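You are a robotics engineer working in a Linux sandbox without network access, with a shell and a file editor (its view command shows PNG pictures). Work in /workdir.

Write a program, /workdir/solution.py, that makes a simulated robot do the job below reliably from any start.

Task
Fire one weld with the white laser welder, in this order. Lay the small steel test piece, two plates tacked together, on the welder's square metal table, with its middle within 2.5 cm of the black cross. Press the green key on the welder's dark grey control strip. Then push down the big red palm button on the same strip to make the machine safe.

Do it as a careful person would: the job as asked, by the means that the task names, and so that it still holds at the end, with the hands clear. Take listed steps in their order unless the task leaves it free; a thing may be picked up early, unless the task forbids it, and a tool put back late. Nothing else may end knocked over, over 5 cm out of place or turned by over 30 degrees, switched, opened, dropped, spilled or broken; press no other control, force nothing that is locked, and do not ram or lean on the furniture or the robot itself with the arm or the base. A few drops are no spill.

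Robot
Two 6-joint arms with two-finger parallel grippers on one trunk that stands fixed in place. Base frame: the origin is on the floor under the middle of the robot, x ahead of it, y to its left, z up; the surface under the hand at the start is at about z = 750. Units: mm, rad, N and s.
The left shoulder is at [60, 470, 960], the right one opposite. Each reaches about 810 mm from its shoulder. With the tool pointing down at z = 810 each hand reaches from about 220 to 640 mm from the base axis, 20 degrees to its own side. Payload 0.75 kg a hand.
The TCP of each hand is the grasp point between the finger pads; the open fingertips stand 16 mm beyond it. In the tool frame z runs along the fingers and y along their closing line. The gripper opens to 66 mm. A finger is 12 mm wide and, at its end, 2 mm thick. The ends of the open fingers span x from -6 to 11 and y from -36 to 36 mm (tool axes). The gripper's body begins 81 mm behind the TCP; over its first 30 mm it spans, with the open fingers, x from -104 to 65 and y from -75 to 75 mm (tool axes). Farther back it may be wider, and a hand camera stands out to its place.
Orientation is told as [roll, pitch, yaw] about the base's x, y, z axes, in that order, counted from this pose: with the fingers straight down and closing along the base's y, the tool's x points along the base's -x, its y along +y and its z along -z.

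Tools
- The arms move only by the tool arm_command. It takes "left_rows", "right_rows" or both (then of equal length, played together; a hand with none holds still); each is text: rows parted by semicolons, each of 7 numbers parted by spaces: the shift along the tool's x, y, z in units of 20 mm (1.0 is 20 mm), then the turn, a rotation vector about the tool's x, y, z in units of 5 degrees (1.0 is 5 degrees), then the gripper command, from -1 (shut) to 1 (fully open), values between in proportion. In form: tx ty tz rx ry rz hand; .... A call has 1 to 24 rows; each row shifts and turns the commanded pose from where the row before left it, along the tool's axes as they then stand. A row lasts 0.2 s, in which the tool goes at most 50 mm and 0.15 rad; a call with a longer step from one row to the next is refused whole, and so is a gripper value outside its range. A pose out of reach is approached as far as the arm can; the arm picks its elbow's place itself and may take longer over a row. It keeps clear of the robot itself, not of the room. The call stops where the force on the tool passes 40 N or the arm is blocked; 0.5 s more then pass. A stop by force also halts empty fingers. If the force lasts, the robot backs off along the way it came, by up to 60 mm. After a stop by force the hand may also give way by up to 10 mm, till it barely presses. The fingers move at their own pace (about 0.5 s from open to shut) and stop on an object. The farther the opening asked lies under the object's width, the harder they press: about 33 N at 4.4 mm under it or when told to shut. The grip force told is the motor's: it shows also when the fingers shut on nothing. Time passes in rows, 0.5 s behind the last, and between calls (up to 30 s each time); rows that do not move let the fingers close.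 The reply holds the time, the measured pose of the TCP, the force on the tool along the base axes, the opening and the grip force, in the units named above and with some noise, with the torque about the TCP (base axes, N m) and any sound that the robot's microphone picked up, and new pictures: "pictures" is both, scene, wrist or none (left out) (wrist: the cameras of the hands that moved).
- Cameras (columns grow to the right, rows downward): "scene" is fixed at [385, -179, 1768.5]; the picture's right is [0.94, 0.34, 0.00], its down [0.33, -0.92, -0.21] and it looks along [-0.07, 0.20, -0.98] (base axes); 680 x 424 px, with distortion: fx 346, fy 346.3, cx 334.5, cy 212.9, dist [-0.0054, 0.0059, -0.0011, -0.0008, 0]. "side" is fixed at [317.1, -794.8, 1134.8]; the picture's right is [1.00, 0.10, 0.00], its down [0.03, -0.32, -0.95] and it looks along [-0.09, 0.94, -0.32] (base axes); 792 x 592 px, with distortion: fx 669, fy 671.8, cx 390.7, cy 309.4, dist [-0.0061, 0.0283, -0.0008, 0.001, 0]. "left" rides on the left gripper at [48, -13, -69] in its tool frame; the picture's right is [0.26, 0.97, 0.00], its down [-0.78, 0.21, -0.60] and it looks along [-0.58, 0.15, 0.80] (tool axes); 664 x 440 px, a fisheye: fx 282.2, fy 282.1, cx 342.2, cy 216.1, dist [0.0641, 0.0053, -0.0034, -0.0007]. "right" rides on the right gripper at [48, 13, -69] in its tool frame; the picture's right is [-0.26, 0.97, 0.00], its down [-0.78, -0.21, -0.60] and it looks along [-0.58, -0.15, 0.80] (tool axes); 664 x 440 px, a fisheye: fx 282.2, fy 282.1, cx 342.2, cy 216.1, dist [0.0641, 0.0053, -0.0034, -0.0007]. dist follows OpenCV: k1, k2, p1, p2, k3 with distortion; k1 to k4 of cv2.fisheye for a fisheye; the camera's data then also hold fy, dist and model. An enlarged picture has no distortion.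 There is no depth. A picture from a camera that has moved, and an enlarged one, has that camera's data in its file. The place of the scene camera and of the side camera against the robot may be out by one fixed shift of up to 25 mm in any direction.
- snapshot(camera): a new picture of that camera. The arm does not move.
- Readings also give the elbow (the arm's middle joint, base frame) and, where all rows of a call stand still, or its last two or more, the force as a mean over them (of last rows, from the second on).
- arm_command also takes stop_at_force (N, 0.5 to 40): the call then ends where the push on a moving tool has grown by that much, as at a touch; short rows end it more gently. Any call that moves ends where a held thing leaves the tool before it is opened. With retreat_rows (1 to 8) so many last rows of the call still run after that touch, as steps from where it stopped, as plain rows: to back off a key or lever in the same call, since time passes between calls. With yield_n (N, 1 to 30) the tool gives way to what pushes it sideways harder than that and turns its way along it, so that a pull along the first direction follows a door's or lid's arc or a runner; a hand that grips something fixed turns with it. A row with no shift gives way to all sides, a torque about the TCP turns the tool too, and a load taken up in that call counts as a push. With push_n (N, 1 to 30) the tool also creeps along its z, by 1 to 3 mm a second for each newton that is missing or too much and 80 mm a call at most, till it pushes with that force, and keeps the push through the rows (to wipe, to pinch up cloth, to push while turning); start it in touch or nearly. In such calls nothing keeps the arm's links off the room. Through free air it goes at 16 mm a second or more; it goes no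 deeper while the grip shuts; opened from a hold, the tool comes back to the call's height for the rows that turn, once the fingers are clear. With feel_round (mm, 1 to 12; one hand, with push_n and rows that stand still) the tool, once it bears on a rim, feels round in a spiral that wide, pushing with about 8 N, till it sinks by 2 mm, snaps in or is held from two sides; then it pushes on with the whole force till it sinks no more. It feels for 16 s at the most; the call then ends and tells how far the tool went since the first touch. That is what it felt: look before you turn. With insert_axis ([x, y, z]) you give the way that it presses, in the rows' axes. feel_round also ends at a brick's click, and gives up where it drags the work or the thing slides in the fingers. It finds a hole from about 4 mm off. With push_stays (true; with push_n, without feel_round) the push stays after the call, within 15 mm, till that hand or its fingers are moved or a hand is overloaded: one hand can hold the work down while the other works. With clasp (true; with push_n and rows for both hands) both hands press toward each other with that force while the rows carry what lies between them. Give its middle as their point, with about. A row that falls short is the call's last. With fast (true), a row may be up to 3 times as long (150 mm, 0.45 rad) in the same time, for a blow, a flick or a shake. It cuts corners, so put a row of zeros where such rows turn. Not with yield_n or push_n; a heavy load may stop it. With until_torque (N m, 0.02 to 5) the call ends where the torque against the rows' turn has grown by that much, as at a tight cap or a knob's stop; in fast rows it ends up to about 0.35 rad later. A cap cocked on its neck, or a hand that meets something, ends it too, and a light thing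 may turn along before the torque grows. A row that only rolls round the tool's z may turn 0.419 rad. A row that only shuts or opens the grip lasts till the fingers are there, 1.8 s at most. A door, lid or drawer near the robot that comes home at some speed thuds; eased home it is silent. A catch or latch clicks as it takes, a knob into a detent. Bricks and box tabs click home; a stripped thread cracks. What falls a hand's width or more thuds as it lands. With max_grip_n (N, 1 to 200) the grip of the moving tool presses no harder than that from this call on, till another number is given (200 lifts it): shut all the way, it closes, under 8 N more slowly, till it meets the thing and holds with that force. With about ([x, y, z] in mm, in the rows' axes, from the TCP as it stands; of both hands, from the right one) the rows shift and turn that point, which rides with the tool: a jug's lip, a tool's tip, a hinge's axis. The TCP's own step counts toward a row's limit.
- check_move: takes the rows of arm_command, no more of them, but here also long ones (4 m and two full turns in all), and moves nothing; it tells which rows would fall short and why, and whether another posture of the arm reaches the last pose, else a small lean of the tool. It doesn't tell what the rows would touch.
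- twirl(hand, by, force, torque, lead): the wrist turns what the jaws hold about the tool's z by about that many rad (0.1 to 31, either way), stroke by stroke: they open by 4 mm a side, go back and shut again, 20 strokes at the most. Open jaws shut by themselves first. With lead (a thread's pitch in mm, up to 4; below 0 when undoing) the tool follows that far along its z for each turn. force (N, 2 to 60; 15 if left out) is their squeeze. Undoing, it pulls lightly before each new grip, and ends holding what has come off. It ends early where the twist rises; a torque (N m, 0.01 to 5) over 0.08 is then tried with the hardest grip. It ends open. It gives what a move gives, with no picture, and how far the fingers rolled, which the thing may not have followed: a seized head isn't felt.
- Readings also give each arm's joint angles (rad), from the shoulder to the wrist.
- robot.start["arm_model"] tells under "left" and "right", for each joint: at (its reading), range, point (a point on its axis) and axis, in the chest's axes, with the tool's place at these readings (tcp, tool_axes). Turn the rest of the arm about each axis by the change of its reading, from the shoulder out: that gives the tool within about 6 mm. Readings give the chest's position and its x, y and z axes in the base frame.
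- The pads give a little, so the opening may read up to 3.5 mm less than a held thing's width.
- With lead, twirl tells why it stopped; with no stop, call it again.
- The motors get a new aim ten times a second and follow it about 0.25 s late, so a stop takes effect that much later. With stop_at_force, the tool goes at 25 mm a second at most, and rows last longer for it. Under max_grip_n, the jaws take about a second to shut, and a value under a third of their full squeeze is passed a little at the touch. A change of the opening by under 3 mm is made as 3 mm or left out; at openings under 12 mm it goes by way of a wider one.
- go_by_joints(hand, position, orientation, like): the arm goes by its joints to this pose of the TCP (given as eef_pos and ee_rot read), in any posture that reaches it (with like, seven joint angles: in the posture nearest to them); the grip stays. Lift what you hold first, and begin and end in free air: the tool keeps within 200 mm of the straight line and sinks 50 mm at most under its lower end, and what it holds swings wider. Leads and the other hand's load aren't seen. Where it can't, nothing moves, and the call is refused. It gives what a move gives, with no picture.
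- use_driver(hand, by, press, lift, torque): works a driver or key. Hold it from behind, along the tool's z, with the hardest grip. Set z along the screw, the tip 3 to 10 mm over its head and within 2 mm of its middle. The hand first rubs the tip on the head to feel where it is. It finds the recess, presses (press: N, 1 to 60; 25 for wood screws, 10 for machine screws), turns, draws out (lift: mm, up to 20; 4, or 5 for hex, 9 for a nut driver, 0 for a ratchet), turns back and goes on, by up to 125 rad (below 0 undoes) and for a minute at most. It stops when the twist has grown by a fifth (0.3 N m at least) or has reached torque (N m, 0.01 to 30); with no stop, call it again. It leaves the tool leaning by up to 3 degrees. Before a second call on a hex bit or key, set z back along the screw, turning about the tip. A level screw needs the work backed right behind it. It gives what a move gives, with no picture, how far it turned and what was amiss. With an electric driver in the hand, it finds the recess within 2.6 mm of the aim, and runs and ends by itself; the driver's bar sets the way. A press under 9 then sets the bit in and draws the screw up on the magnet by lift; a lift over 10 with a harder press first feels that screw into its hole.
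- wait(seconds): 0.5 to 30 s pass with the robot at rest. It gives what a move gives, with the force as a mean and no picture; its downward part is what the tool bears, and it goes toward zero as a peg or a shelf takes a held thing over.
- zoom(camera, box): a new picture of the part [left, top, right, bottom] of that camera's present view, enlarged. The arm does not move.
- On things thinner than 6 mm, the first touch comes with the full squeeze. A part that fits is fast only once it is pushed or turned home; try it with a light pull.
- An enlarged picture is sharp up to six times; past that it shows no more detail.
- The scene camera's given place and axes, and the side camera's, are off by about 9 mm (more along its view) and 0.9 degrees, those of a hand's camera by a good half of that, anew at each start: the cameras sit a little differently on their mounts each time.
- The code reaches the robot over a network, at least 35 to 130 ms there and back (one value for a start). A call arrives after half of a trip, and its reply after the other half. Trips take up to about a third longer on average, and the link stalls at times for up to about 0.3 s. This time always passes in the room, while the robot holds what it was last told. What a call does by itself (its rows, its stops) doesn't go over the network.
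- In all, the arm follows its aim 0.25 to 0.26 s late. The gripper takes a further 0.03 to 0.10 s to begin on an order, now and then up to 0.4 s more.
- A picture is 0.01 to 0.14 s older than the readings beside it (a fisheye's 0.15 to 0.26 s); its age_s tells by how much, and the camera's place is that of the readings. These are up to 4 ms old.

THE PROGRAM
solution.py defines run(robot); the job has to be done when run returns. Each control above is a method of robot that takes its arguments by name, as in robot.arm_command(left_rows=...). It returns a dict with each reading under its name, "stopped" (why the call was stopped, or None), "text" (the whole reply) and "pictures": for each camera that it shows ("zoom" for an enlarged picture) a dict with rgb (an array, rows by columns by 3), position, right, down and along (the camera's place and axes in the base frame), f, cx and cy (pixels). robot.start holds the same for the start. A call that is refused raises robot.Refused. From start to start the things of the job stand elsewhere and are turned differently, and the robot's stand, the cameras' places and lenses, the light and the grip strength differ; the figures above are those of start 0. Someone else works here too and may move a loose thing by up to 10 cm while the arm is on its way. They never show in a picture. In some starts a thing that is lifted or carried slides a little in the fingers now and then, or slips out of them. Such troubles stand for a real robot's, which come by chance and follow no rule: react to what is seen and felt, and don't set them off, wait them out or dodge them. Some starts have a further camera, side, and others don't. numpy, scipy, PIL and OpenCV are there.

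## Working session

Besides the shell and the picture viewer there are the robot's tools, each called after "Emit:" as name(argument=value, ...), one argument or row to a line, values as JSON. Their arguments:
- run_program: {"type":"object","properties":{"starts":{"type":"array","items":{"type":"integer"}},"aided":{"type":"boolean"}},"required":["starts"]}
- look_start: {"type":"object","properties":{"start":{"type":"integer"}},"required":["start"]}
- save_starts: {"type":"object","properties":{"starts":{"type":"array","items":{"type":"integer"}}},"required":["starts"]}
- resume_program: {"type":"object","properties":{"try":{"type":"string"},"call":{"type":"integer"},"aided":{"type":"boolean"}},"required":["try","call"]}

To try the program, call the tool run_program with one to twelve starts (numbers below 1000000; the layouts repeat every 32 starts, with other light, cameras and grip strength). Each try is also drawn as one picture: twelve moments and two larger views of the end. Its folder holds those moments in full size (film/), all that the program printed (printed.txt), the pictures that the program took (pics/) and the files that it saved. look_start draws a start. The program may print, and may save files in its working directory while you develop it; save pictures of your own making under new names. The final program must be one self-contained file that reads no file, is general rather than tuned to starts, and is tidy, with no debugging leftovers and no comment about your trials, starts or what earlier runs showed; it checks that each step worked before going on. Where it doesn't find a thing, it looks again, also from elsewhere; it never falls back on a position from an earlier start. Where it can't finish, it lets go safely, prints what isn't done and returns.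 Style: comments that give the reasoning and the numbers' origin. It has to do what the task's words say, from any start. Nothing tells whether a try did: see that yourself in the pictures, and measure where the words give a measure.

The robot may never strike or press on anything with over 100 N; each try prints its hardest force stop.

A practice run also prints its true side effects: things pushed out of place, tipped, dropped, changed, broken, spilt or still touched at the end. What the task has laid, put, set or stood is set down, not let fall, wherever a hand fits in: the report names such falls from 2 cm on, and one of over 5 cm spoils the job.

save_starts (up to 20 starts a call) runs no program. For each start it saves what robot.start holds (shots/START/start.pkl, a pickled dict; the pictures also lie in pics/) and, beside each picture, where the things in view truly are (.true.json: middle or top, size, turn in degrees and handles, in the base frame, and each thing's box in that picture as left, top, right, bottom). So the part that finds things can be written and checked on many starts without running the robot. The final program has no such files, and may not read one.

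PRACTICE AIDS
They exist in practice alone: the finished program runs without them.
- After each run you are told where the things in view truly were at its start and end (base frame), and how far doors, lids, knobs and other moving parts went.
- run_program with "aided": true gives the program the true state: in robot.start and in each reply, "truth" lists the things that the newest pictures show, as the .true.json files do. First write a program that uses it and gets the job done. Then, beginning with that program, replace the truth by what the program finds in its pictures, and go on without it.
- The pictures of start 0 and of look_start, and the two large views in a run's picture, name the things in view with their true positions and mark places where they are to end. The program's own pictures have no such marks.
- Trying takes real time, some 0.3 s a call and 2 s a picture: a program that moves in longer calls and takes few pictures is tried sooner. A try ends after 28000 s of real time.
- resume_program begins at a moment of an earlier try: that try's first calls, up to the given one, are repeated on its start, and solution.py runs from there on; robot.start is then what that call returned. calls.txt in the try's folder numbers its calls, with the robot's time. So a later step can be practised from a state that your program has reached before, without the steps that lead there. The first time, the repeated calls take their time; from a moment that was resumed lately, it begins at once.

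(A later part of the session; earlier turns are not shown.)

View /workdir/v/m.png

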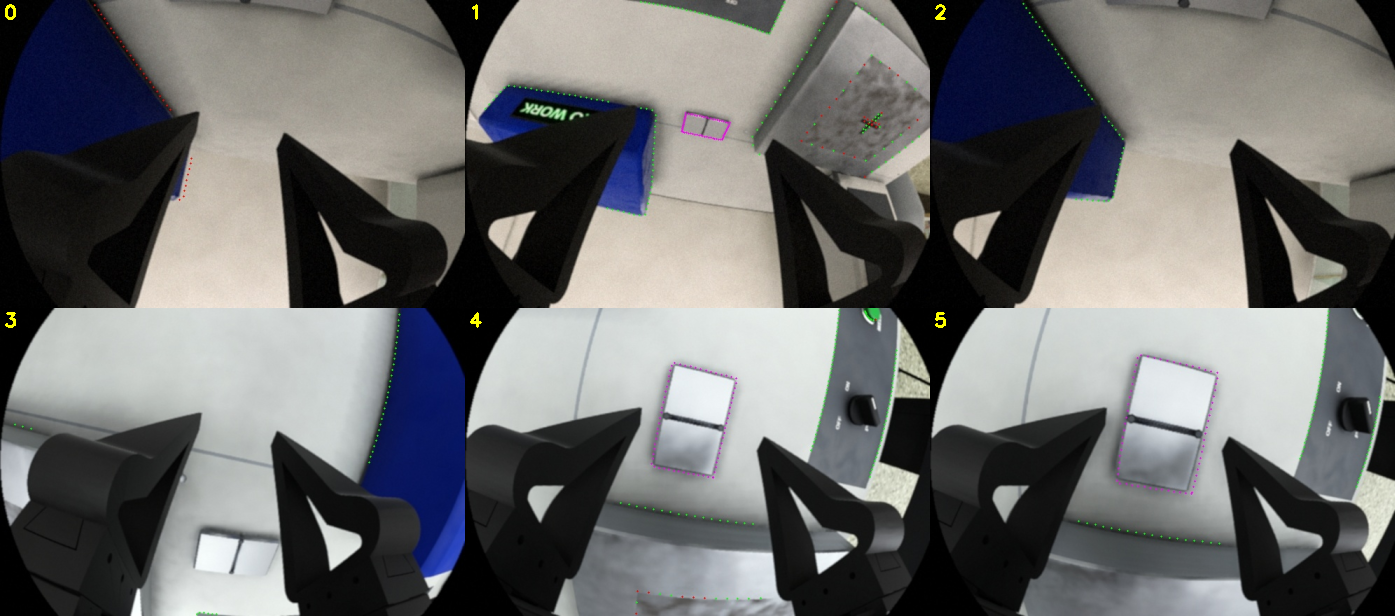

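```bash
cd /workdir && wc -l src/*.py && cat build.py ed.py && cat src/a_core.py src/b_model.py
```

```text
   59 src/a_core.py
   95 src/b_model.py
  180 src/c_view.py
   47 src/d0_welder.py
   21 src/d1_display.py
   87 src/d_find.py
   80 src/e_plan.py
  263 src/f_arm.py
  111 src/g_grasp.py
  254 src/h_job.py
   85 src/z_dev.py
 1282 total
import sys,glob
fs=sorted(glob.glob('/workdir/src/[0a-y]*.py'),key=lambda f:f.replace('d0','d!'))
if 'dev' in sys.argv: fs.append('/workdir/src/z_dev.py')
s=''.join(open(f).read() for f in fs); compile(s,'solution.py','exec'); open('/workdir/solution.py','w').write(s); print(s.count('\n'),'lines')
def sub(f,a,b,new):
    s=open(f).read(); i=s.index(a); j=s.index(b,i) if b else len(s); open(f,'w').write(s[:i]+new+s[j:])
def rep(f,a,b):
    s=open(f).read(); assert a in s,(f,a); open(f,'w').write(s.replace(a,b))
import itertools
from collections import namedtuple

import cv2
import numpy as np
from scipy import ndimage
from scipy.spatial.transform import Rotation

UP = np.array([0.0, 0.0, 1.0])


class Trouble(Exception):
    """A step that did not work out."""


# ------------------------------------------------------------------ poses
def pose(position=(0, 0, 0), axes=np.eye(3)):
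    T = np.eye(4)
    T[:3, :3], T[:3, 3] = axes, position
    return T


def nudge(step):
    """The pose change of a shift (first three) and a rotation vector (last three)."""
    return pose(step[:3], Rotation.from_rotvec(step[3:6]).as_matrix())


def between(A, B):
    """The step, in A's axes, with A @ nudge(step) == B."""
    D = np.linalg.inv(A) @ B
    return np.r_[D[:3, 3], Rotation.from_matrix(D[:3, :3]).as_rotvec()]


def turn(axes, *angles):
    return Rotation.from_euler(axes, angles if len(angles) > 1 else angles[0]).as_matrix()


def carry(T, points):
    return np.asarray(points, float) @ T[:3, :3].T + T[:3, 3]


def raised(T, height):
    return pose(height * UP) @ T


def apart(A, B):
    return np.linalg.norm((A - B)[:3, 3])


def corners(xs, ys, zs):
    return np.array(list(itertools.product(xs, ys, zs)), float)


def rings(centre, *radii_and_heights):
    a = np.linspace(0, 2 * np.pi, 24, endpoint=False)
    return np.vstack([np.c_[centre[0] + r * np.cos(a), centre[1] + r * np.sin(a), np.full(24, z)]
                      for r, z in radii_and_heights])


# ------------------------------------------------------------------ the welder
# Its own frame: the origin lies under the cross, x runs to its back and y to the
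# left along the strip; heights are those of the base frame. The dimensions were
# measured from pictures of the machine. Where it stands is found anew each run.
BENCH, TABLE = 750.0, 790.0
TABLE_LOW, TABLE_HIGH = np.array([-130.0, -160.0]), np.array([150.0, 160.0])
KEY = np.array([-90.0, -420.0, 760.0])          # middle of the top face
RED = np.array([-90.0, -700.0, 789.0])
KEY_TRAVEL, RED_TRAVEL = 4.0, 8.0
DISPLAY = pose((127, -524, 805), np.array([[0, 0, -1], [0, -1, 0], [-1, 0, 0]]))   # x runs down
WORDS = ("NO WORK", "READY", "WELDING", "DONE", "E-STOP")

DARK, BLUE, GREEN, REDDISH, YELLOW = range(5)   # the layers of a View
# A convex solid, the layer in which it stands out, the pixels between its outline
# points, and the height below which the outline is not used.
Part = namedtuple("Part", "solid layer spacing above", defaults=[-np.inf])
PARTS = {
    "strip": Part(corners((-150, -45.5), (-780, -219.7), [750.2]), DARK, 6),
    "table": Part(corners(*zip(TABLE_LOW, TABLE_HIGH), (BENCH, TABLE)), DARK, 12),
    "scorch": Part(corners((-90, 89), (-99.5, 100), [790.4]), DARK, 16),
    "cross x": Part(corners((-25.4, 25.4), (-3.5, 3.5), [791.2]), DARK, 6),
    "cross y": Part(corners((-3.5, 3.5), (-25.4, 25.4), [791.2]), DARK, 6),
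    "blue box": Part(np.vstack([corners((130.4, 429.5), (-692, -357), (758, 853)),
                                corners((137, 422), (-699, -350), (758, 853)),
                                corners((137, 422), (-692, -357), (751, 860))]), BLUE, 8),
    "key": Part(rings(KEY, (10.6, 753), (10.6, 759.6)), GREEN, 3),
    "collar": Part(rings(RED, (29.3, 751.5)), YELLOW, 6),
    "red button": Part(rings(RED, (14, 770.5), (19.8, 777.5), (19.8, 783.3), (11, 790)), REDDISH, 4),
}

# What the arm has to keep off: low corner, high corner, and a radius added in plan.
OBSTACLES = np.array([
    (-170, -1300, 0, 600, 280, BENCH, 0),
    (*TABLE_LOW, 0, *TABLE_HIGH, TABLE, 0),
    (135, -695, 0, 425, -355, 860, 5),          # blue box
    (-65, -110, 1168, 400, 200, 1700, 0),       # head
    (0, 0, 1040, 0, 0, 1170, 35),               # lens
    (165, 10, 0, 420, 220, 1400, 0),            # column
    (-90, -300, 0, -90, -300, 776, 17),         # main switch
    (*KEY[:2], 0, *KEY[:2], 772, 15),           # taller than it is: a brush would fire it
    (*RED[:2], 0, *RED[:2], 792, 22),
    (150, 400, 0, 500, 750, 1200, 0),           # gas bottle
    (-170, -1300, 0, 600, -850, 800, 0),        # things on the next bench
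] + [(*(p - 7), *(p + 7), 0) for p in np.vstack([          # copper gas pipe
    np.linspace((31, 29, 965), (72, 52, 1010), 6),
    np.linspace((85, 57, 1018), (170, 88, 1068), 6)])], float)
# The robot's own platform and the foot of the arm, as seen from a shoulder.
PLATFORM = np.array([(-600, -1100, -900, 110, 1100, -127, 0), (0, 0, -900, 0, 0, 30, 70)], float)

PIECE = np.array([80.0, 50.0, 8.0])     # the seam runs across the middle of its length
PIECE_SOLID = corners((-0.5, 0.5), (-0.5, 0.5), (0, 1)) * PIECE


def support(xy):
    """The height of what lies under a point of the welder's top."""
    return TABLE if np.all((TABLE_LOW < xy[:2]) & (xy[:2] < TABLE_HIGH)) else BENCH


# ------------------------------------------------------------------ the hand
# In tool axes, measured from enlarged pictures of the gripper.
OPEN = 66.0
TIPS = np.array([4.0, 0.0, 16.0])       # midway between the fingers' ends
# Cuts through a finger: z, its span in x, its span outward from half the opening.
FINGER_CUTS = np.array([(16, -0.8, 8.9, -0.1, 1.5), (-15, -11.7, 15.2, 2.8, 14.7),
                        (-44, -25, 31, 3, 24), (-56, -29, 31, 3, 24), (-76, -22, 22, 3, 24)])
HAND_BOXES = [((-24, 24), (-75, 75), (-102, -75)),          # rail
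              ((-25, 25), (-22, 22), (-190, -102)),         # motors
              ((42, 65), (-24, 24), (-92, -68))]            # wrist camera
BRACKET = np.array([(-103, -97), (-116, -120), (-72, -142), (-62, -116), (-30, -130)])  # x, z


def fingers(opening, cuts):
    one = np.vstack([corners(c[1:3], c[3:5] + opening / 2, c[:1]) for c in cuts])
    return [one, one * (1, -1, 1)]


def box_skin(spans):
    grid = corners(*[np.linspace(a, b, int((b - a) / 22) + 2) for a, b in spans])
    return grid[((grid == grid.min(0)) | (grid == grid.max(0))).any(1)]


FINE_CUTS = np.vstack([np.linspace(a, b, 3, endpoint=False)
                       for a, b in zip(FINGER_CUTS, FINGER_CUTS[1:])])
HAND_SKIN = np.vstack([box_skin(b) for b in HAND_BOXES]
                      + [corners([x], (-23, 0, 23), [z]) for x, z in BRACKET])
PIECE_SKIN = box_skin(zip(PIECE_SOLID.min(0), PIECE_SOLID.max(0)))


def tool_pose(tips, yaw, lean):
    """The tool with its fingers' lowest corner at tips, pointing down and leaning by
    lean toward the heading yaw. The closing line stays level."""
    axes = turn("ZY", yaw, np.pi - lean)
    return pose(tips - axes @ TIPS + 5 * abs(np.sin(lean)) * UP, axes)
```

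```bash
cd /workdir && cat src/e_plan.py src/f_arm.py
```

```text
# ------------------------------------------------------------------ the arm's geometry
# Link lengths and the crank in the upper arm, from the robot's arm model. The joints:
# waist, shoulder, elbow, forearm roll, wrist bend, wrist twist.
UPPER, FORE, HAND, CRANK = 305.85, 300.0, 199.75, 0.196
# Inside the joints' ranges, and off the straight elbow and the straight wrist. Near a
# straight elbow the joints' friction reads as a force big enough to stop the arm.
JOINT_LOW = np.array([-2.9, -1.7, 0.62, -2.9, 0.2, -2.98])
JOINT_HIGH = np.array([2.9, 1.18, 2.9, 2.9, 2.1, 2.98])
STIFFNESS = np.array([45, 265, 230, 35, 70, 35])    # N m per rad, roughly
TUCKED = np.array([-0.5, 2.42, 0, 1.22])    # shoulder to bend: the hand hangs over the platform
# Balls along the upper arm (0 to 1) and the forearm (1 to 2), and their radii.
LINK_BALLS = np.array([(0.5, 35), (0.75, 45), (1, 50), (1.15, 45), (1.3, 28), (1.4, 28), (1.5, 28),
                       (1.6, 35), (1.7, 35), (1.8, 32), (1.9, 35), (2, 35)])
FINGER_SKIN = np.vstack(fingers(OPEN, FINE_CUTS))


def links(q):
    """Elbow, wrist and tool pose as seen from the shoulder."""
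    elbow = UPPER * turn("ZY", q[0], q[1] + CRANK)[:, 2]
    axes = turn("ZY", q[0], q[1] + q[2])
    wrist = elbow + FORE * axes[:, 2]
    axes = axes @ turn("ZYZ", *q[3:])
    return elbow, wrist, pose(wrist + HAND * axes[:, 2], axes)


def forward(q):
    return links(q)[2]


def inverse(tool):
    """Joints for a tool pose, elbow up. Out of reach, the elbow comes out straight."""
    wrist = tool[:3, 3] - HAND * tool[:3, 2]
    span = np.clip(np.linalg.norm(wrist), 50, UPPER + FORE - 0.01)
    waist = np.arctan2(wrist[1], wrist[0])
    shoulder = (np.arctan2(np.hypot(*wrist[:2]), wrist[2]) - CRANK
                - np.arccos((UPPER ** 2 + span ** 2 - FORE ** 2) / (2 * UPPER * span)))
    elbow = np.arccos((span ** 2 - UPPER ** 2 - FORE ** 2) / (2 * UPPER * FORE)) + CRANK
    rest = Rotation.from_matrix(turn("ZY", waist, shoulder + elbow).T @ tool[:3, :3])
    return np.r_[waist, shoulder, elbow, rest.as_euler("ZYZ")]


def levers(q):
    """How far the hand's weight hangs out from shoulder and elbow, in half metres."""
    elbow, _, tool = links(q)
    reach = np.hypot(*carry(tool, (0, 0, -110))[:2])
    return np.array([reach, reach - elbow[0] * np.cos(q[0]) - elbow[1] * np.sin(q[0])]) / 500


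def dead_band(q, loaded):
    """The least and the most by which a command can lead the joints without moving
    them. The friction is four fifths of what was measured, so as not to overshoot."""
    lever = levers(q)[0]
    droop = -np.array([0, (23 + 9 * loaded) * lever, 5 + 4 * loaded, 0, 0, 0]) / 1000
    friction = np.array([2, 17 * lever, 7, 1, 1, 1]) / 1000
    return droop - friction, droop + friction


def gaps(points, obstacles=OBSTACLES):
    """The distance of each point to the nearest obstacle; below 0 inside one."""
    out = np.maximum(obstacles[:, :3] - points[:, None], points[:, None] - obstacles[:, 3:6])

    def signed(a, b):
        return np.hypot(np.maximum(a, 0), np.maximum(b, 0)) + np.minimum(np.maximum(a, b), 0)

    return signed(signed(out[..., 0], out[..., 1]) - obstacles[:, 6], out[..., 2]).min(1)


def joint_line(a, b, pace):
    """Joints from a (left out) to b, in steps of about pace mm of the hand."""
    step = between(forward(a), forward(b))
    length = max(np.linalg.norm(step[:3]), 200 * np.linalg.norm(step[3:]),
                 200 * np.abs(b - a).max())
    return list(np.linspace(a, b, int(length / pace) + 2)[1:])


def tool_line(A, B, count):
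    """Poses from A (left out) to B along a straight line."""
    return [A @ nudge(between(A, B) * k / count) for k in range(1, count + 1)]


# ------------------------------------------------------------------ one arm
class Arm:
    """An arm that is steered in the welder's frame.

    Its readings are off by up to 15 mm and 6 degrees. Every wrist picture tells where
    the hand truly is, and a Kalman filter puts the difference down to 20 numbers: the
    shoulder's pose (6), the joints' zeros (6), the sag of shoulder and elbow (2) and
    a remainder at the tool that drifts as the arm moves (6).
    """

    def __init__(self, robot, side, welder, reply):
        self.robot, self.side = robot, side
        start = robot.start
        chest = pose(start["chest position"], np.transpose(start["chest axes"]))
        self.shoulder = pose(carry(chest, start["arm_model"][side]["point"][1]))
        self.anchor = np.linalg.inv(welder) @ self.shoulder
        self.error = np.zeros(20)
        self.spread = np.diag([18, 18, 2, 0.003, 0.003, 0.025, 0.015, 0.015, 0.015, 0.04, 0.04,
                               0.04, 0.006, 0.02, 2, 2, 2, 0.008, 0.008, 0.008]) ** 2
        self.grip = 1.0
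        self.command = None     # the commanded pose, unknown until it is set outright
        self.note(reply)
        self.looked_from = self.q
        # The fingers are always in view: they tell how the camera sits on the hand.
        view = View(reply["pictures"][side])
        mount = np.linalg.inv(self.shoulder @ forward(self.q)) @ view.given
        parts = {str(k): Part(solid, DARK, 2.5, above=-14)
                 for k, solid in enumerate(fingers(self.opening, FINGER_CUTS[:2]))}
        self.mount = mount @ nudge(
            fit_camera(view, mount, np.diag([4.0] * 3 + [0.008] * 3) ** 2, parts).step)

    def note(self, reply):
        self.reply = reply
        self.opening = reply[f"{self.side}_grip_width"]
        self.push = reply[f"{self.side}_ft_force"][2]
        read = pose(reply[f"{self.side}_eef_pos"],
                    turn("xyz", *reply[f"{self.side}_ee_rot"]) @ turn("Y", np.pi))
        self.q = inverse(np.linalg.inv(self.shoulder) @ read)

    @property
    def holding(self):
        return self.grip < 0 and abs(self.opening - PIECE[1]) < 4

    # -- where the hand is
    @staticmethod
    def slack(q, error):
        return error[6:12] + np.r_[0, error[12:14] * levers(q), 0, 0, 0]

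    def tool_at(self, q, error):
        return (nudge(error[:6]) @ self.anchor @ forward(q + self.slack(q, error))
                @ nudge(error[14:]))

    @property
    def tool(self):
        return self.tool_at(self.q, self.error)

    @property
    def welder(self):
        """The welder's pose in the base frame, as this arm has come to know it."""
        return self.shoulder @ np.linalg.inv(nudge(self.error[:6]) @ self.anchor)

    def joints(self, tool):
        """The joint readings at which the hand truly has this pose."""
        true = inverse(np.linalg.inv(nudge(self.error[:6]) @ self.anchor) @ tool
                       @ np.linalg.inv(nudge(self.error[14:])))
        return true - self.slack(true, self.error)

    def learn(self, view, piece=None):
        """Correct the arm's model from one of its pictures; tell whether that worked."""
        moved = min(np.abs(self.q - self.looked_from).sum() + 0.1, 1.5)
        self.spread[14:, 14:] += moved * np.diag([1.5] * 3 + [0.008] * 3) ** 2
        self.looked_from = self.q
        guess = self.tool @ self.mount
        for solid in fingers(self.opening, FINGER_CUTS) + [corners(*HAND_BOXES[0])]:
            view.hide(self.mount, solid)
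        usable = view.usable.copy()
        if piece is not None:       # its edges are not the welder's
            view.hide(guess, carry(piece, 1.2 * PIECE_SOLID))
        slope = np.stack([between(guess, self.tool_at(self.q, self.error + 1e-5 * e) @ self.mount)
                          for e in np.eye(20)], 1) / 1e-5
        spread = slope @ self.spread @ slope.T + np.diag([0.5] * 3 + [0.002] * 3) ** 2
        fit = fit_camera(view, guess, spread, PARTS)
        view.camera, view.usable = guess, usable
        if not convincing(fit):
            return False
        view.camera, view.shown = guess @ nudge(fit.step), fit.shown
        gain = self.spread @ slope.T @ np.linalg.inv(spread)
        self.error = self.error + gain @ fit.step
        self.spread = self.spread - gain @ (spread - fit.spread) @ gain.T
        return True

    def look(self, piece=None):
        self.play([], still=2, pictures="wrist")
        view = View(self.reply["pictures"][self.side])
        self.learn(view, piece)
        return view

    # -- room to move
    def clearance(self, q, floor=0, opening=OPEN):
        """The least gap of arm and hand, and that of the fingers to what stands
        higher than floor. Joints beyond their limits count as no gap."""
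        beyond = np.max(np.maximum(JOINT_LOW - q, q - JOINT_HIGH))
        elbow, wrist, tool = links(q + self.slack(q, self.error))
        tool = tool @ nudge(self.error[14:])
        frame = nudge(self.error[:6]) @ self.anchor
        t = LINK_BALLS[:, :1]
        body = np.vstack([np.where(t < 1, t * elbow, elbow + (t - 1) * (wrist - elbow)),
                          carry(tool, HAND_SKIN)])
        radii = np.r_[LINK_BALLS[:, 1], np.zeros(len(HAND_SKIN))]
        tips = carry(tool, FINGER_SKIN - np.sign(FINGER_SKIN) * (0, (OPEN - opening) / 2, 0))
        gap = min((gaps(carry(frame, body)) - radii).min(),
                  gaps(np.vstack([body, tips]), PLATFORM).min())
        return (gap if beyond <= 0 else min(gap, -100 * beyond),
                gaps(carry(frame, tips), OBSTACLES[OBSTACLES[:, 5] > floor]).min())

    def route(self, goal):
        """Joint waypoints to goal: straight if that is clear, else by a detour."""
        start = np.clip(self.q, JOINT_LOW + 0.05, JOINT_HIGH - 0.05)
        ends = [(forward(q)[:3, 3], min(self.clearance(q))) for q in (start, goal)]

        def shortfall(points, limit):
            worst = 0
                for q in joint_line(a, b, 30):
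                    # 30 mm are wanted, except where an end of the way has less itself.
                    tcp = forward(q)[:3, 3]
                    wanted = min(30, *(gap - 3 + 0.1 * np.linalg.norm(tcp - end)
                                       for end, gap in ends))
                    worst = max(worst, wanted - min(self.clearance(q)))
                    if worst >= limit:
                        return worst
            return worst

        # Detours are drawn at random: ever more tucked in, or near the best so far.
        chance = np.random.default_rng(0)
        best = np.linspace(start, goal, 4)
        least = shortfall(best, np.inf)
        for k in range(600):
            if least <= 0:
                break
            points = best.copy()
            if k % 2:
                points[1:3] = start + np.sort(chance.random((2, 1)), 0) * (goal - start)
                points[1:3, 1:5] += min(k / 100, 1) * chance.random() * (TUCKED - points[1:3, 1:5])
            points[1:3] += chance.normal(size=(2, 6)) * 0.25 * chance.random()
            short = shortfall(points, least)
            if short < least:
                best, least = points, short
        if least > 12:
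            raise Trouble(f"the {self.side} arm has no clear way")
        return best

    # -- moving
    def play(self, commands, still=0, **options):
        """Send commanded joints as rows, and some still rows for the arm to settle."""
        if self.command is None:
            self.take_command()
        steps = []
        for q in commands:
            goal = forward(q)
            step = between(self.command, goal)
            count = int(max(np.linalg.norm(step[:3]) / 45, np.linalg.norm(step[3:]) / 0.14)) + 1
            for tool in tool_line(self.command, goal, count):
                steps.append(between(self.command, tool))
                self.command = tool
        rows = [" ".join(f"{v:.4f}" for v in (*s[:3] / 20, *np.degrees(s[3:]) / 5, self.grip))
                for s in steps + [np.zeros(6)] * still]
        for k in range(0, len(rows), 24):
            self.note(self.robot.arm_command(
                **{f"{self.side}_rows": ";".join(rows[k:k + 24])}, **options))
            if self.reply["stopped"]:
                self.command = forward(self.q)
                raise Trouble(self.reply["stopped"])

    def take_command(self):
        """Rows are steps from the commanded pose, so set that once to a known one."""
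        self.command = forward(self.q)
        tool = self.shoulder @ self.command
        angles = Rotation.from_matrix(tool[:3, :3] @ turn("Y", np.pi)).as_euler("xyz")
        try:
            self.note(self.robot.go_by_joints(
                hand=self.side, position=tool[:3, 3].tolist(), orientation=angles.tolist(),
                like=self.reply[f"{self.side}_joint angles"]))
        except self.robot.Refused:
            pass    # the reading is near enough; trim() takes up the rest

    def lead(self):
        return np.zeros(6) if self.command is None else inverse(self.command) - self.q

    def follow(self, waypoints, pace=30):
        """Move through joint waypoints, the command leading each joint by its friction."""
        commands, lead, last = [], self.lead(), self.q
        for goal in waypoints:
            for q in joint_line(last, goal, pace):
                lead = np.clip(lead + 8 * (q - last), *dead_band(q, self.holding))
                commands.append(q + lead)
                last = q
        self.play(commands, still=2)
        # The joints are too soft for the robot to notice every snag by force.
        if apart(forward(self.q), forward(last)) > 30:
            self.play([self.q])
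            raise Trouble(f"the {self.side} arm is held up")

    def creep(self, tool):
        """One small step toward a pose. What a joint stays behind adds up in its lead."""
        goal = self.joints(tool)
        miss, lead = goal - self.q, self.lead()
        low, high = dead_band(goal, self.holding)
        lead = np.clip(lead + 4 * miss, np.minimum(lead, low), np.maximum(lead, high))
        self.play([goal + lead], still=1)

    def trim(self, tool, within=1.5):
        """Creep until the hand is over the place; its height matters less."""
        for _ in range(6):
            if np.linalg.norm((tool - self.tool)[:3, 3] * (1, 1, 0.4)) < within:
                return
            self.creep(tool)

    def travel(self, tool):
        self.follow(self.route(self.joints(tool)))

    def glide(self, *tools):
        """Move the hand along straight lines, at about 75 mm a second."""
        path = [self.tool]
        for tool in tools:
            path += tool_line(path[-1], tool, int(apart(tool, path[-1]) / 15) + 1)
        self.follow([self.joints(tool) for tool in path[1:]], 20)

    def bear(self, force):
        """Add to the fingers' downward push, and nothing sideways, where they would skid."""
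        slope = np.array([carry(forward(self.q + 1e-4 * e) - forward(self.q), TIPS)[2]
                          for e in np.eye(6)]) / 1e-4
        self.play([inverse(self.command) - force * slope / 1000 / STIFFNESS], still=1)

    def sink(self, tool, depth):
        """Lower the hand by short steps onto a pose, and at most depth past it. After
        each, yields its height over the pose and about how hard it bears on something."""
        height, borne = (self.tool - tool)[2, 3], 0
        for _ in range(60):
            if borne:
                self.bear(3)
            else:
                self.creep(raised(tool, height - max(2.5, 0.35 * height)))
            last, height = height, (self.tool - tool)[2, 3]
            borne = borne + 3 if last - height < 0.7 else 0
            yield height, borne
            if height < -depth:
                return

    def touch_down(self, tool):
        """Lower the hand until it rests on something; returns its height over the pose."""
        for height, borne in self.sink(tool, 10):
            # Friction alone can swallow the first newtons, so high up ask for more.
            if borne >= (6 if height < 2.5 else 12):
                break
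        return height

        if self.grip != 2 * opening / OPEN - 1:
            self.grip = 2 * opening / OPEN - 1
            self.play([], still=5)
```

```bash
cd /workdir && cat src/g_grasp.py src/h_job.py src/z_dev.py
```

```text
# ------------------------------------------------------------------ planning the move
HOVER = 25.0    # clears the piece, or the table, by more than the arm droops
OPEN_BENCH = np.array([10.0, -290.0, BENCH])    # between strip, table and blue box
RAKE_OPENING = 40.0
# hold: the tool's pose in the piece's frame. way: the piece's poses up to the cross.
Plan = namedtuple("Plan", "hold way")


def strain(arm, tools, floor, opening=OPEN):
    """A cost for coming close to things or to full stretch; infinite for a touch."""
    cost = 0
    for tool in tools:
        q = arm.joints(tool)
        body, tips = arm.clearance(q, floor, opening)
        if body < 0 or tips < 0:
            return np.inf
        cost = max(cost, max(25 - body, 0) ** 2 / 20 + max(8 - tips, 0) ** 2 / 2
                   + 200 * max(0.9 - q[2], 0) ** 2 + 200 * max(abs(q[5]) - 2.75, 0) ** 2)
    return cost


def plan_way(arm, piece, hold, goal):
    """(cost, poses) of the best level carry. Before it rises, it may swing to the right
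    and draw in toward the robot, which takes the forearm out from under the lens."""
    best = np.inf, None
    away = piece[:3, 3] - np.r_[np.clip(piece[:2, 3], TABLE_LOW, TABLE_HIGH), piece[2, 3]]
    if np.linalg.norm(away) > PIECE[0] / 2 + 15:
        away = 0 * away
    lifted = pose(8 * away / (np.linalg.norm(away) + 1e-9)) @ raised(piece, HOVER)
    over = raised(goal, HOVER)
    for swing, out, back in itertools.product((0, 0.1, 0.2), (0, 60, 120, 180), (0, 50)):
        swung = arm.anchor @ pose(axes=turn("Z", -swing)) @ np.linalg.inv(arm.anchor) @ lifted
        swung = pose(swung[:3, 3], piece[:3, :3])
        drawn = pose((-out, 0, 0)) @ swung
        way = [lifted, swung, drawn, raised(drawn, TABLE - piece[2, 3]),
               pose((-back, 0, 0)) @ over, over]
        cost = 0.06 * (900 * swing + out + back)
        if cost < best[0]:
            poses = [T for A, B in zip(way, way[1:])
                     for T in tool_line(A, B, int(apart(A, B) / 30 + 0.99))]
            if all(gaps(carry(T, PIECE_SKIN)).min() > 3 for T in poses):
                cost += strain(arm, [T @ hold for T in poses], piece[2, 3])
                best = min(best, (cost, way + [goal]), key=lambda b: b[0])
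    return best


def plan_move(arm, piece, limit):
    """Choose how to hold the piece across its width, and how to carry it to the cross.

    The lens over the cross leaves no room for an upright hand, and a far piece is out
    of an upright hand's reach, so the hand leans, alike at both ends of the way.
    """
    holds = []
    for flip, lean, offset in itertools.product((0, np.pi), range(-48, 49, 4),
                                                (0, 10, -10, 18, -18, 26, -26)):
        # Held off its middle, the piece twists in the fingers. With a lean over zero
        # the camera is on the hand's underside, where it sees less.
        holds.append((0.15 * abs(lean) + 0.03 * offset ** 2 + 0.3 * abs(offset) + 6 * (lean > 0),
                      tool_pose(np.array([offset, 0, 0]), flip, np.radians(lean))))
    best, least = None, limit
    for cost, hold in sorted(holds, key=lambda h: h[0]):
        if cost < least:
            cost += strain(arm, [piece @ hold, raised(piece, HOVER) @ hold], piece[2, 3])
        if cost >= least:
            continue
        goals = []
        for spin in range(-90, 91, 10):
            goal = pose(TABLE * UP, turn("Z", np.radians(spin)) @ piece[:3, :3])
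            goals.append((0.05 * abs(spin)
                          + strain(arm, [goal @ hold, raised(goal, HOVER) @ hold], TABLE), goal))
        extra, goal = min(goals, key=lambda g: g[0])
        if cost + extra < least:
            toll, way = plan_way(arm, piece, hold, goal)
            if cost + extra + toll < least:
                best, least = Plan(hold, way), cost + extra + toll
    return best


def plan_rake(arm, piece):
    """Tool poses, in the piece's frame, that draw it toward open bench with both
    fingertips behind one edge. Leaning along the pull, the hand reaches farther than
    in a grip; it may begin a little askew, which gains some more."""
    if piece[2, 3] != BENCH:
        return None
    best, least = None, np.inf
    standing = OBSTACLES[OBSTACLES[:, 5] > BENCH]
    for side in range(4):
        heading, edge = side * np.pi / 2, PIECE[side % 2] / 2
        outward = turn("Z", heading)[:, 0]
        wanted = min((piece[:3, 3] - OPEN_BENCH) @ piece[:3, :3] @ outward, 120)
        length = 0
        while length < wanted and gaps(carry(piece, PIECE_SKIN - (length + 10) * outward),
                                       standing).min() > -4:
            length += 10
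        if length < 20:
            continue
        for lean, skew in itertools.product(np.radians(range(-40, 57, 8)), (0, -0.25, 0.25)):
            yaw = heading + np.pi * (lean < 0)
            # The slanting finger meets the piece's top edge this far ahead of its tip.
            ahead = 5 * np.cos(lean) + PIECE[2] * np.tan(abs(lean) + 0.25)
            first = tool_pose((edge + ahead + 5 + 20 * abs(skew)) * outward, yaw + skew, lean)
            last = tool_pose((edge + ahead - length) * outward, yaw, lean)
            tools = [first] + tool_line(first, last, length // 8 + 1)
            checked = [raised(first, HOVER), *tools[::4], raised(last, HOVER)]
            cost = (strain(arm, [piece @ T for T in checked], BENCH, RAKE_OPENING)
                    + 12 * abs(lean) + 20 * abs(skew) - 0.5 * length)
            if cost < least:
                best, least = tools, cost
    return best


# ------------------------------------------------------------------ the job
STANDBY = tool_pose(RED + (-20, 30, 130), 0, 0)     # right hand, out of the left arm's way
WATCH = [tool_pose(np.array(tips), yaw, 0)          # right hand, the display beside its fingers
         for *tips, yaw in ((-30, -470, 940, 1.3), (-60, -450, 960, 1.5))]
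SURVEY = [tool_pose(np.array(tips), yaw, lean)      # left hand, overlooking bench and table
          for *tips, yaw, lean in ((-50, -290, 950, 0, 0.3), (-110, -150, 920, 0.3, 0.4),
                                   (-110, -330, 900, -0.6, 0.1), (0, -270, 900, 0, 0.5))]
PARKED = np.r_[-0.7, TUCKED, -0.4]                  # left arm, off the machine, facing the table
ON_CROSS = 13.0     # of the 25 mm allowed; the rest is for the error of measuring
EASY = 55.0         # a plan that costs more leaves under a centimetre somewhere


class Job:
    def __init__(self, robot):
        self.robot = robot
        self.left = self.right = self.scene = None
        self.piece = None       # its pose as last seen

    def get_bearings(self):
        reply = self.robot.start
        for _ in range(4):
            views = {name: View(reply["pictures"][name]) for name in ("scene", "right", "left")}
            welder = find_welder(list(views.values()))
            if welder is not None:
                break
            # The hands may hide it: draw them back, tip their cameras ahead, look again.
            rows = ";".join(["1 0 -0.3 0 -0.8 0 1"] * 2 + ["0 0 0 0 0 0 1"] * 2)
            reply = self.robot.arm_command(left_rows=rows, right_rows=rows, pictures="both")
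        else:
            raise Trouble("the welder is not to be seen")
        self.right = Arm(self.robot, "right", welder, reply)
        self.right.learn(views["right"])
        self.right.travel(STANDBY)
        self.right.look()
        # By now the right arm knows the welder's place better than the scene camera.
        self.left = Arm(self.robot, "left", self.right.welder, reply)
        self.left.learn(views["left"])
        place_camera(views["scene"], welder)
        self.scene = views["scene"].camera
        self.piece = find_piece([view for view in views.values() if view.shown])
        if not views["left"].shown:
            self.left.travel(SURVEY[0])
            self.left.look()

    # -- the test piece
    def overhead(self):
        """A new view from the scene camera, as a list: empty if its place is unknown."""
        if self.scene is None:
            return []
        view = View(self.robot.snapshot(camera="scene")["pictures"]["scene"])
        view.camera = self.scene
        return [view]

    def search(self):
        for tool in [None] + SURVEY:
            if tool is not None:
                if not np.isfinite(strain(self.left, [tool], 0)):
                    continue
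                self.left.travel(tool)
            self.piece = find_piece([self.left.look()] + self.overhead())
            if self.piece is not None:
                return
        raise Trouble("the piece is not to be seen")

    def come_down(self, hold):
        """Bring the fingertips down beside the piece, checking on the way that it is
        still there. Returns how far over their planned height they touch."""
        arm, piece = self.left, self.piece
        roomy = strain(arm, [raised(piece, 60) @ hold], piece[2, 3]) < 15
        for height in (60 if roomy else HOVER + 5, HOVER):
            arm.travel(raised(piece, height) @ hold)
            piece = confirm_piece(arm.look(piece), piece)
            if piece is None:
                raise Trouble("the piece is not where it was")
        self.piece = piece
        arm.trim(raised(piece, 18) @ hold)
        height = arm.touch_down(piece @ hold)
        if abs(height) > PIECE[2] - 2:
            raise Trouble("the fingers did not come down beside the piece")
        return height

    def rake(self, tools):
        arm = self.left
        arm.set_grip(RAKE_OPENING)
        floor = self.come_down(tools[0])
        # Just off the bench, whose friction would bend the soft arm out of line.
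        way = [raised(self.piece, floor + 1) @ tool for tool in tools]
        for tool in way:
            arm.creep(tool)
        arm.glide(raised(way[-2], HOVER + 10))
        arm.set_grip(OPEN)
        self.piece = None

    def pick_and_place(self, plan):
        arm, hold = self.left, plan.hold
        lifted, *way, goal = plan.way
        self.come_down(hold)
        arm.set_grip(0)
        if not arm.holding:
            raise Trouble("the fingers did not close on the piece")
        arm.glide(lifted @ hold)
        arm.trim(lifted @ hold, 3)
        arm.glide(*[T @ hold for T in way])
        # The piece may have slid in the fingers: see where it is now.
        carried = arm.tool @ np.linalg.inv(hold)
        seen = confirm_piece(arm.look(carried), carried, 20)
        if seen is not None:
            goal = pose((carried - seen)[:3, 3]) @ goal
        if not arm.holding:
            raise Trouble("the piece has left the fingers")
        arm.touch_down(goal @ hold)
        arm.set_grip(OPEN)
        arm.glide(raised(arm.tool, HOVER + 5))
        arm.glide(raised(way[-2], 5) @ hold)
        self.piece = plan.way[-1]

    def park_and_check(self):
        """Take the left hand off the machine, and measure where the piece has ended."""
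        self.left.follow(self.left.route(PARKED))
        views = [self.left.look(self.piece)] + self.overhead()
        seen = [T for T in (confirm_piece(v, self.piece, 20) for v in views) if T is not None]
        self.piece = seen[0] if seen else find_piece(views)
        return self.on_cross()

    def on_cross(self):
        return self.piece is not None and apart(self.piece, pose(TABLE * UP)) < ON_CROSS

    def lay_piece(self):
        for _ in range(10):
            try:
                if self.piece is None:
                    self.search()
                if not self.on_cross():
                    self.move_piece()
                if self.on_cross() and self.park_and_check():
                    return
            except Trouble as trouble:
                print(f"Trying again: {trouble}")
                self.piece = None
                self.let_go()
        raise Trouble("the piece does not get onto the cross")

    def move_piece(self):
        if plan := plan_move(self.left, self.piece, EASY):
            self.pick_and_place(plan)
        elif tools := plan_rake(self.left, self.piece):
            self.rake(tools)
        elif plan := plan_move(self.left, self.piece, np.inf):
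            self.pick_and_place(plan)
        else:
            raise Trouble("the hand cannot get at the piece")

    def let_go(self):
        """Set down what the left hand holds, where it is, and lift the open fingers."""
        arm = self.left
        tips = carry(arm.tool, TIPS)
        height = tips[2] - support(tips)
        if arm.grip < 0 and arm.opening > PIECE[1] - 10 and height > 10:
            arm.touch_down(raised(arm.tool, 3 - height))
            height = 0
        arm.set_grip(OPEN)
        if height < HOVER:
            arm.glide(raised(arm.tool, HOVER + 5 - height))

    # -- the controls
    def display(self):
        for tool in WATCH:
            if apart(self.right.tool, tool) > 15:
                self.right.travel(tool)
            if word := read_display(self.right.look()):
                return word
        return None

    def press(self, name, top, travel):
        """Push a button home with the shut fingertips. Tells whether it clicked."""
        arm, tool = self.right, tool_pose(top, 0.5, 0)
        found = False
        for offset in ((0, 0, 60), (30, 0, 90), (0, 30, 120)):
            arm.travel(pose(offset) @ tool)
            points, share = arm.look().shown.get(name, (0, 0))
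            if found := points > 10 and share > 0.5:
                break
        if not found:
            raise Trouble(f"the {name} is not to be seen")
        arm.glide(raised(tool, 20))
        arm.look()
        arm.trim(raised(tool, 12))
        clicked = False
        try:
            for _, borne in arm.sink(tool, travel + 4):
                clicked |= "click" in str(arm.reply.get("heard"))
                # A stiff button takes 25 N, and friction adds some 7 N to the reading.
                if (clicked and borne) or arm.push > 34:
                    break
        except Trouble as trouble:
            clicked |= "click" in str(arm.reply.get("heard"))
            print(f"The push on the {name} ended early: {trouble}")
        arm.glide(raised(tool, 60))
        return clicked

    def fire_weld(self):
        self.right.set_grip(0)
        if self.display() == "NO WORK":
            self.piece = None
            self.right.travel(STANDBY)
            self.lay_piece()
        for _ in range(3):
            clicked = self.press("key", KEY, KEY_TRAVEL)
            # The red button would cut the weld short: wait until it is through.
            for _ in range(8):
                word = self.display()
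                if word in ("DONE", "READY"):
                    break
                self.robot.wait(seconds=2)
            if word == "DONE" or (clicked and word is None):
                return
            if word != "READY":     # only then is it certain that no weld has been fired
                break
        raise Trouble("the welder did not report a weld")

    def make_safe(self):
        self.right.set_grip(0)
        for _ in range(3):
            clicked = self.press("red button", RED, RED_TRAVEL)
            word = self.display()
            if word == "E-STOP" or (clicked and word is None):
                return
        raise Trouble("the red button did not latch")

    def clear_hands(self):
        if self.right:
            self.right.travel(STANDBY)
        if self.left:
            self.let_go()
            self.left.follow(self.left.route(PARKED))


def run(robot):
    job = Job(robot)
    steps = [("find the welder", job.get_bearings),
             ("lay the piece on the cross", job.lay_piece),
             ("fire the weld", job.fire_weld),
             ("push the red button", job.make_safe)]
    try:
        while steps:
            steps[0][1]()
            del steps[0]
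        print("Done: the piece lies on the cross, one weld is fired, the machine is stopped.")
    except (Trouble, robot.Refused) as trouble:
        print(f"Not done: {', '.join(name for name, _ in steps)} ({trouble}).")
    try:
        job.clear_hands()
    except (Trouble, robot.Refused) as trouble:
        print(f"The hands are not parked ({trouble}).")


# ---- development only
import sys as _sys, traceback as _tb, pickle as _pk
np.set_printoptions(precision=1, suppress=True, linewidth=220)
_L = []; _V = []; _N = [0]
def log(*a): _L.append(' '.join(('%.1f' % x if isinstance(x, float) else str(x)) for x in a))
def _who():
    return '<'.join([f.name for f in _tb.extract_stack()[::-1] if f.name not in ('_who', '_note', 'play', '_learn', '_fp', '_call', '<listcomp>', '<genexpr>')][:2])
def _draw(v, piece=None):
    cam = v.camera; im = v.lens['rgb'][..., ::-1].copy()
    e = Edges(v, cam, PARTS)
    if len(e.points):
        t, ok = e.match(cam, 3); uv = v.pixels(cam, e.points); ok &= np.linalg.norm(t - uv, axis=1) < 1.5
        for u, k in zip(uv, ok): cv2.circle(im, (int(u[0] + .5), int(u[1] + .5)), 1, (0, 255, 0) if k else (0, 0, 255), -1)
    if piece is not None:
        for u in v.pixels(cam, outline(carry(piece, PIECE_SOLID[1::2]), cam[:3, 3])[0][::8]): cv2.circle(im, (int(u[0] + .5), int(u[1] + .5)), 1, (255, 0, 255), -1)
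    return im
_note0, _learn0, _fp0, _mp0, _run0 = Arm.note, Arm.learn, find_piece, match_piece, run
def _note(s, r):
    _note0(s, r)
    extra = [l for l in r['text'].split('\n') if l and not l.startswith(('clock', 'left_', 'right_', 'left joints allow', 'right joints allow', 'chest', 'pictures', 'picture'))]
    log(_N[0], 't', r['clock'], s.side[0], _who(), 'tips', carry(s.tool, TIPS), 'lead', np.round(s.lead() * 1000).astype(int), 'F', r[s.side + '_ft_force'], 'w', s.opening, '|'.join(extra)[:150])
def _learn(s, v, piece=None):
    T = s.tool; ok = _learn0(s, v, piece); n = sum(c for c, f in v.shown.values())
    v.k = len(_V); v.piece = None; v.state = (s.side, s.mount, s.opening, s.reply['clock']); _V.append(v)
    log('   LOOK', v.k, ok, n, '%.2f' % (sum(c * f for c, f in v.shown.values()) / max(n, 1)), (s.tool - T)[:3, 3], np.degrees(between(T, s.tool)[3:]), 'tips', carry(s.tool, TIPS))
    return ok
def _p(p): return None if p is None else (p[:3, 3], round(float(np.degrees(np.arctan2(p[1, 0], p[0, 0])) % 180), 1))
def _mp(v, *a):
    r = _mp0(v, *a)
    if r[0] > .3: log('      match', getattr(v, 'k', 'scene'), '%.2f' % r[0], _p(r[1]))
    return r
_cp0, _rd0, _pr0, _td0 = confirm_piece, read_display, plan_rake, Arm.touch_down
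def confirm_piece(v, *a):
    p = v.piece = _cp0(v, *a)
    if not hasattr(v, 'k'): v.k = len(_V); v.state = None; _V.append(v)
    if p is None: log('   UNCONFIRMED', v.k)
    return p
def read_display(v):
    w = _rd0(v); log('   DISPLAY', v.k, w); return w
def plan_rake(arm, piece):
    p = _pr0(arm, piece)
    log('   RAKE', p and ((piece @ p[0])[:3, 2], float((piece @ p[0])[2, 0].round(2)), len(p))); return p
def _td(s, tool):
    h = _td0(s, tool); log('   TOUCH', h, 'miss', (s.tool - tool)[:2, 3], np.degrees(between(tool, s.tool)[3:])); return h
Arm.touch_down = _td
_print = print
def print(*a): log('SAY', *a); _print(str(a[0])[:70])
def _fp(views):
    views = list(views); p = _fp0(views)
    for v in views:
        v.piece = p
        if not hasattr(v, 'k'): v.k = len(_V); v.state = None; _V.append(v)
    log('   PIECE', _p(p)); return p
Arm.note, Arm.learn, find_piece, match_piece = _note, _learn, _fp, _mp
_pm0 = plan_move
def plan_move(arm, piece, *a):
    p = _pm0(arm, piece, *a)
    if p is None: log('   PLAN none'); return p
    G = piece @ p.hold; q = arm.joints(G)
    log('   PLAN lean', np.degrees(np.arcsin(-G[2, 0])), 'z', G[:3, 2], 'off', carry(p.hold, TIPS)[0], 'spin', np.degrees(between(piece, p.way[-1])[5]), 'via', (p.way[2] - p.way[0])[:2, 3], 'el %.2f' % q[2], np.round(arm.clearance(q, piece[2, 3])))
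    return p
class _R:
    def __init__(s, r):
        s.r = r; s.start = r.start; s.Refused = r.Refused; s.last = None
        T = {t['name']: t for t in r.start.get('truth', [])}
        s.o = np.array(T['laser welder emergency stop']['centre']) * [1, 1, 0] + [90, 700, 0] if 'laser welder emergency stop' in T else np.zeros(3)
    def __getattr__(s, n):
        def _call(**k):
            _N[0] += 1; d = getattr(s.r, n)(**k)
            T = {t['name']: t for t in d.get('truth') or []}
            if d.get('pictures') and T:
                c = T.get('tacked steel coupon', {})
                log('   TRUTH', np.array(c['centre']) - s.o if c else None, c.get('yaw'), [(k[13:], t.get('now')) for k, t in T.items() if 'key' in k or 'stop' in k])
            return d
        return _call
def run(robot):
    _L.clear(); _V.clear(); _N[0] = 0
    try: _run0(_R(robot))
    except Exception as e:
        log(_tb.format_exc()); print('EXC', repr(e)[:150])
    open('log.txt', 'w').write('\n'.join(_L).replace('array', '') + '\n')
    for v in _V: cv2.imwrite('look%02d.jpg' % v.k, _draw(v, v.piece))
    _pk.dump([(v.lens, v.camera, v.usable, v.piece, v.state) for v in _V], open('views.pkl', 'wb'))
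```

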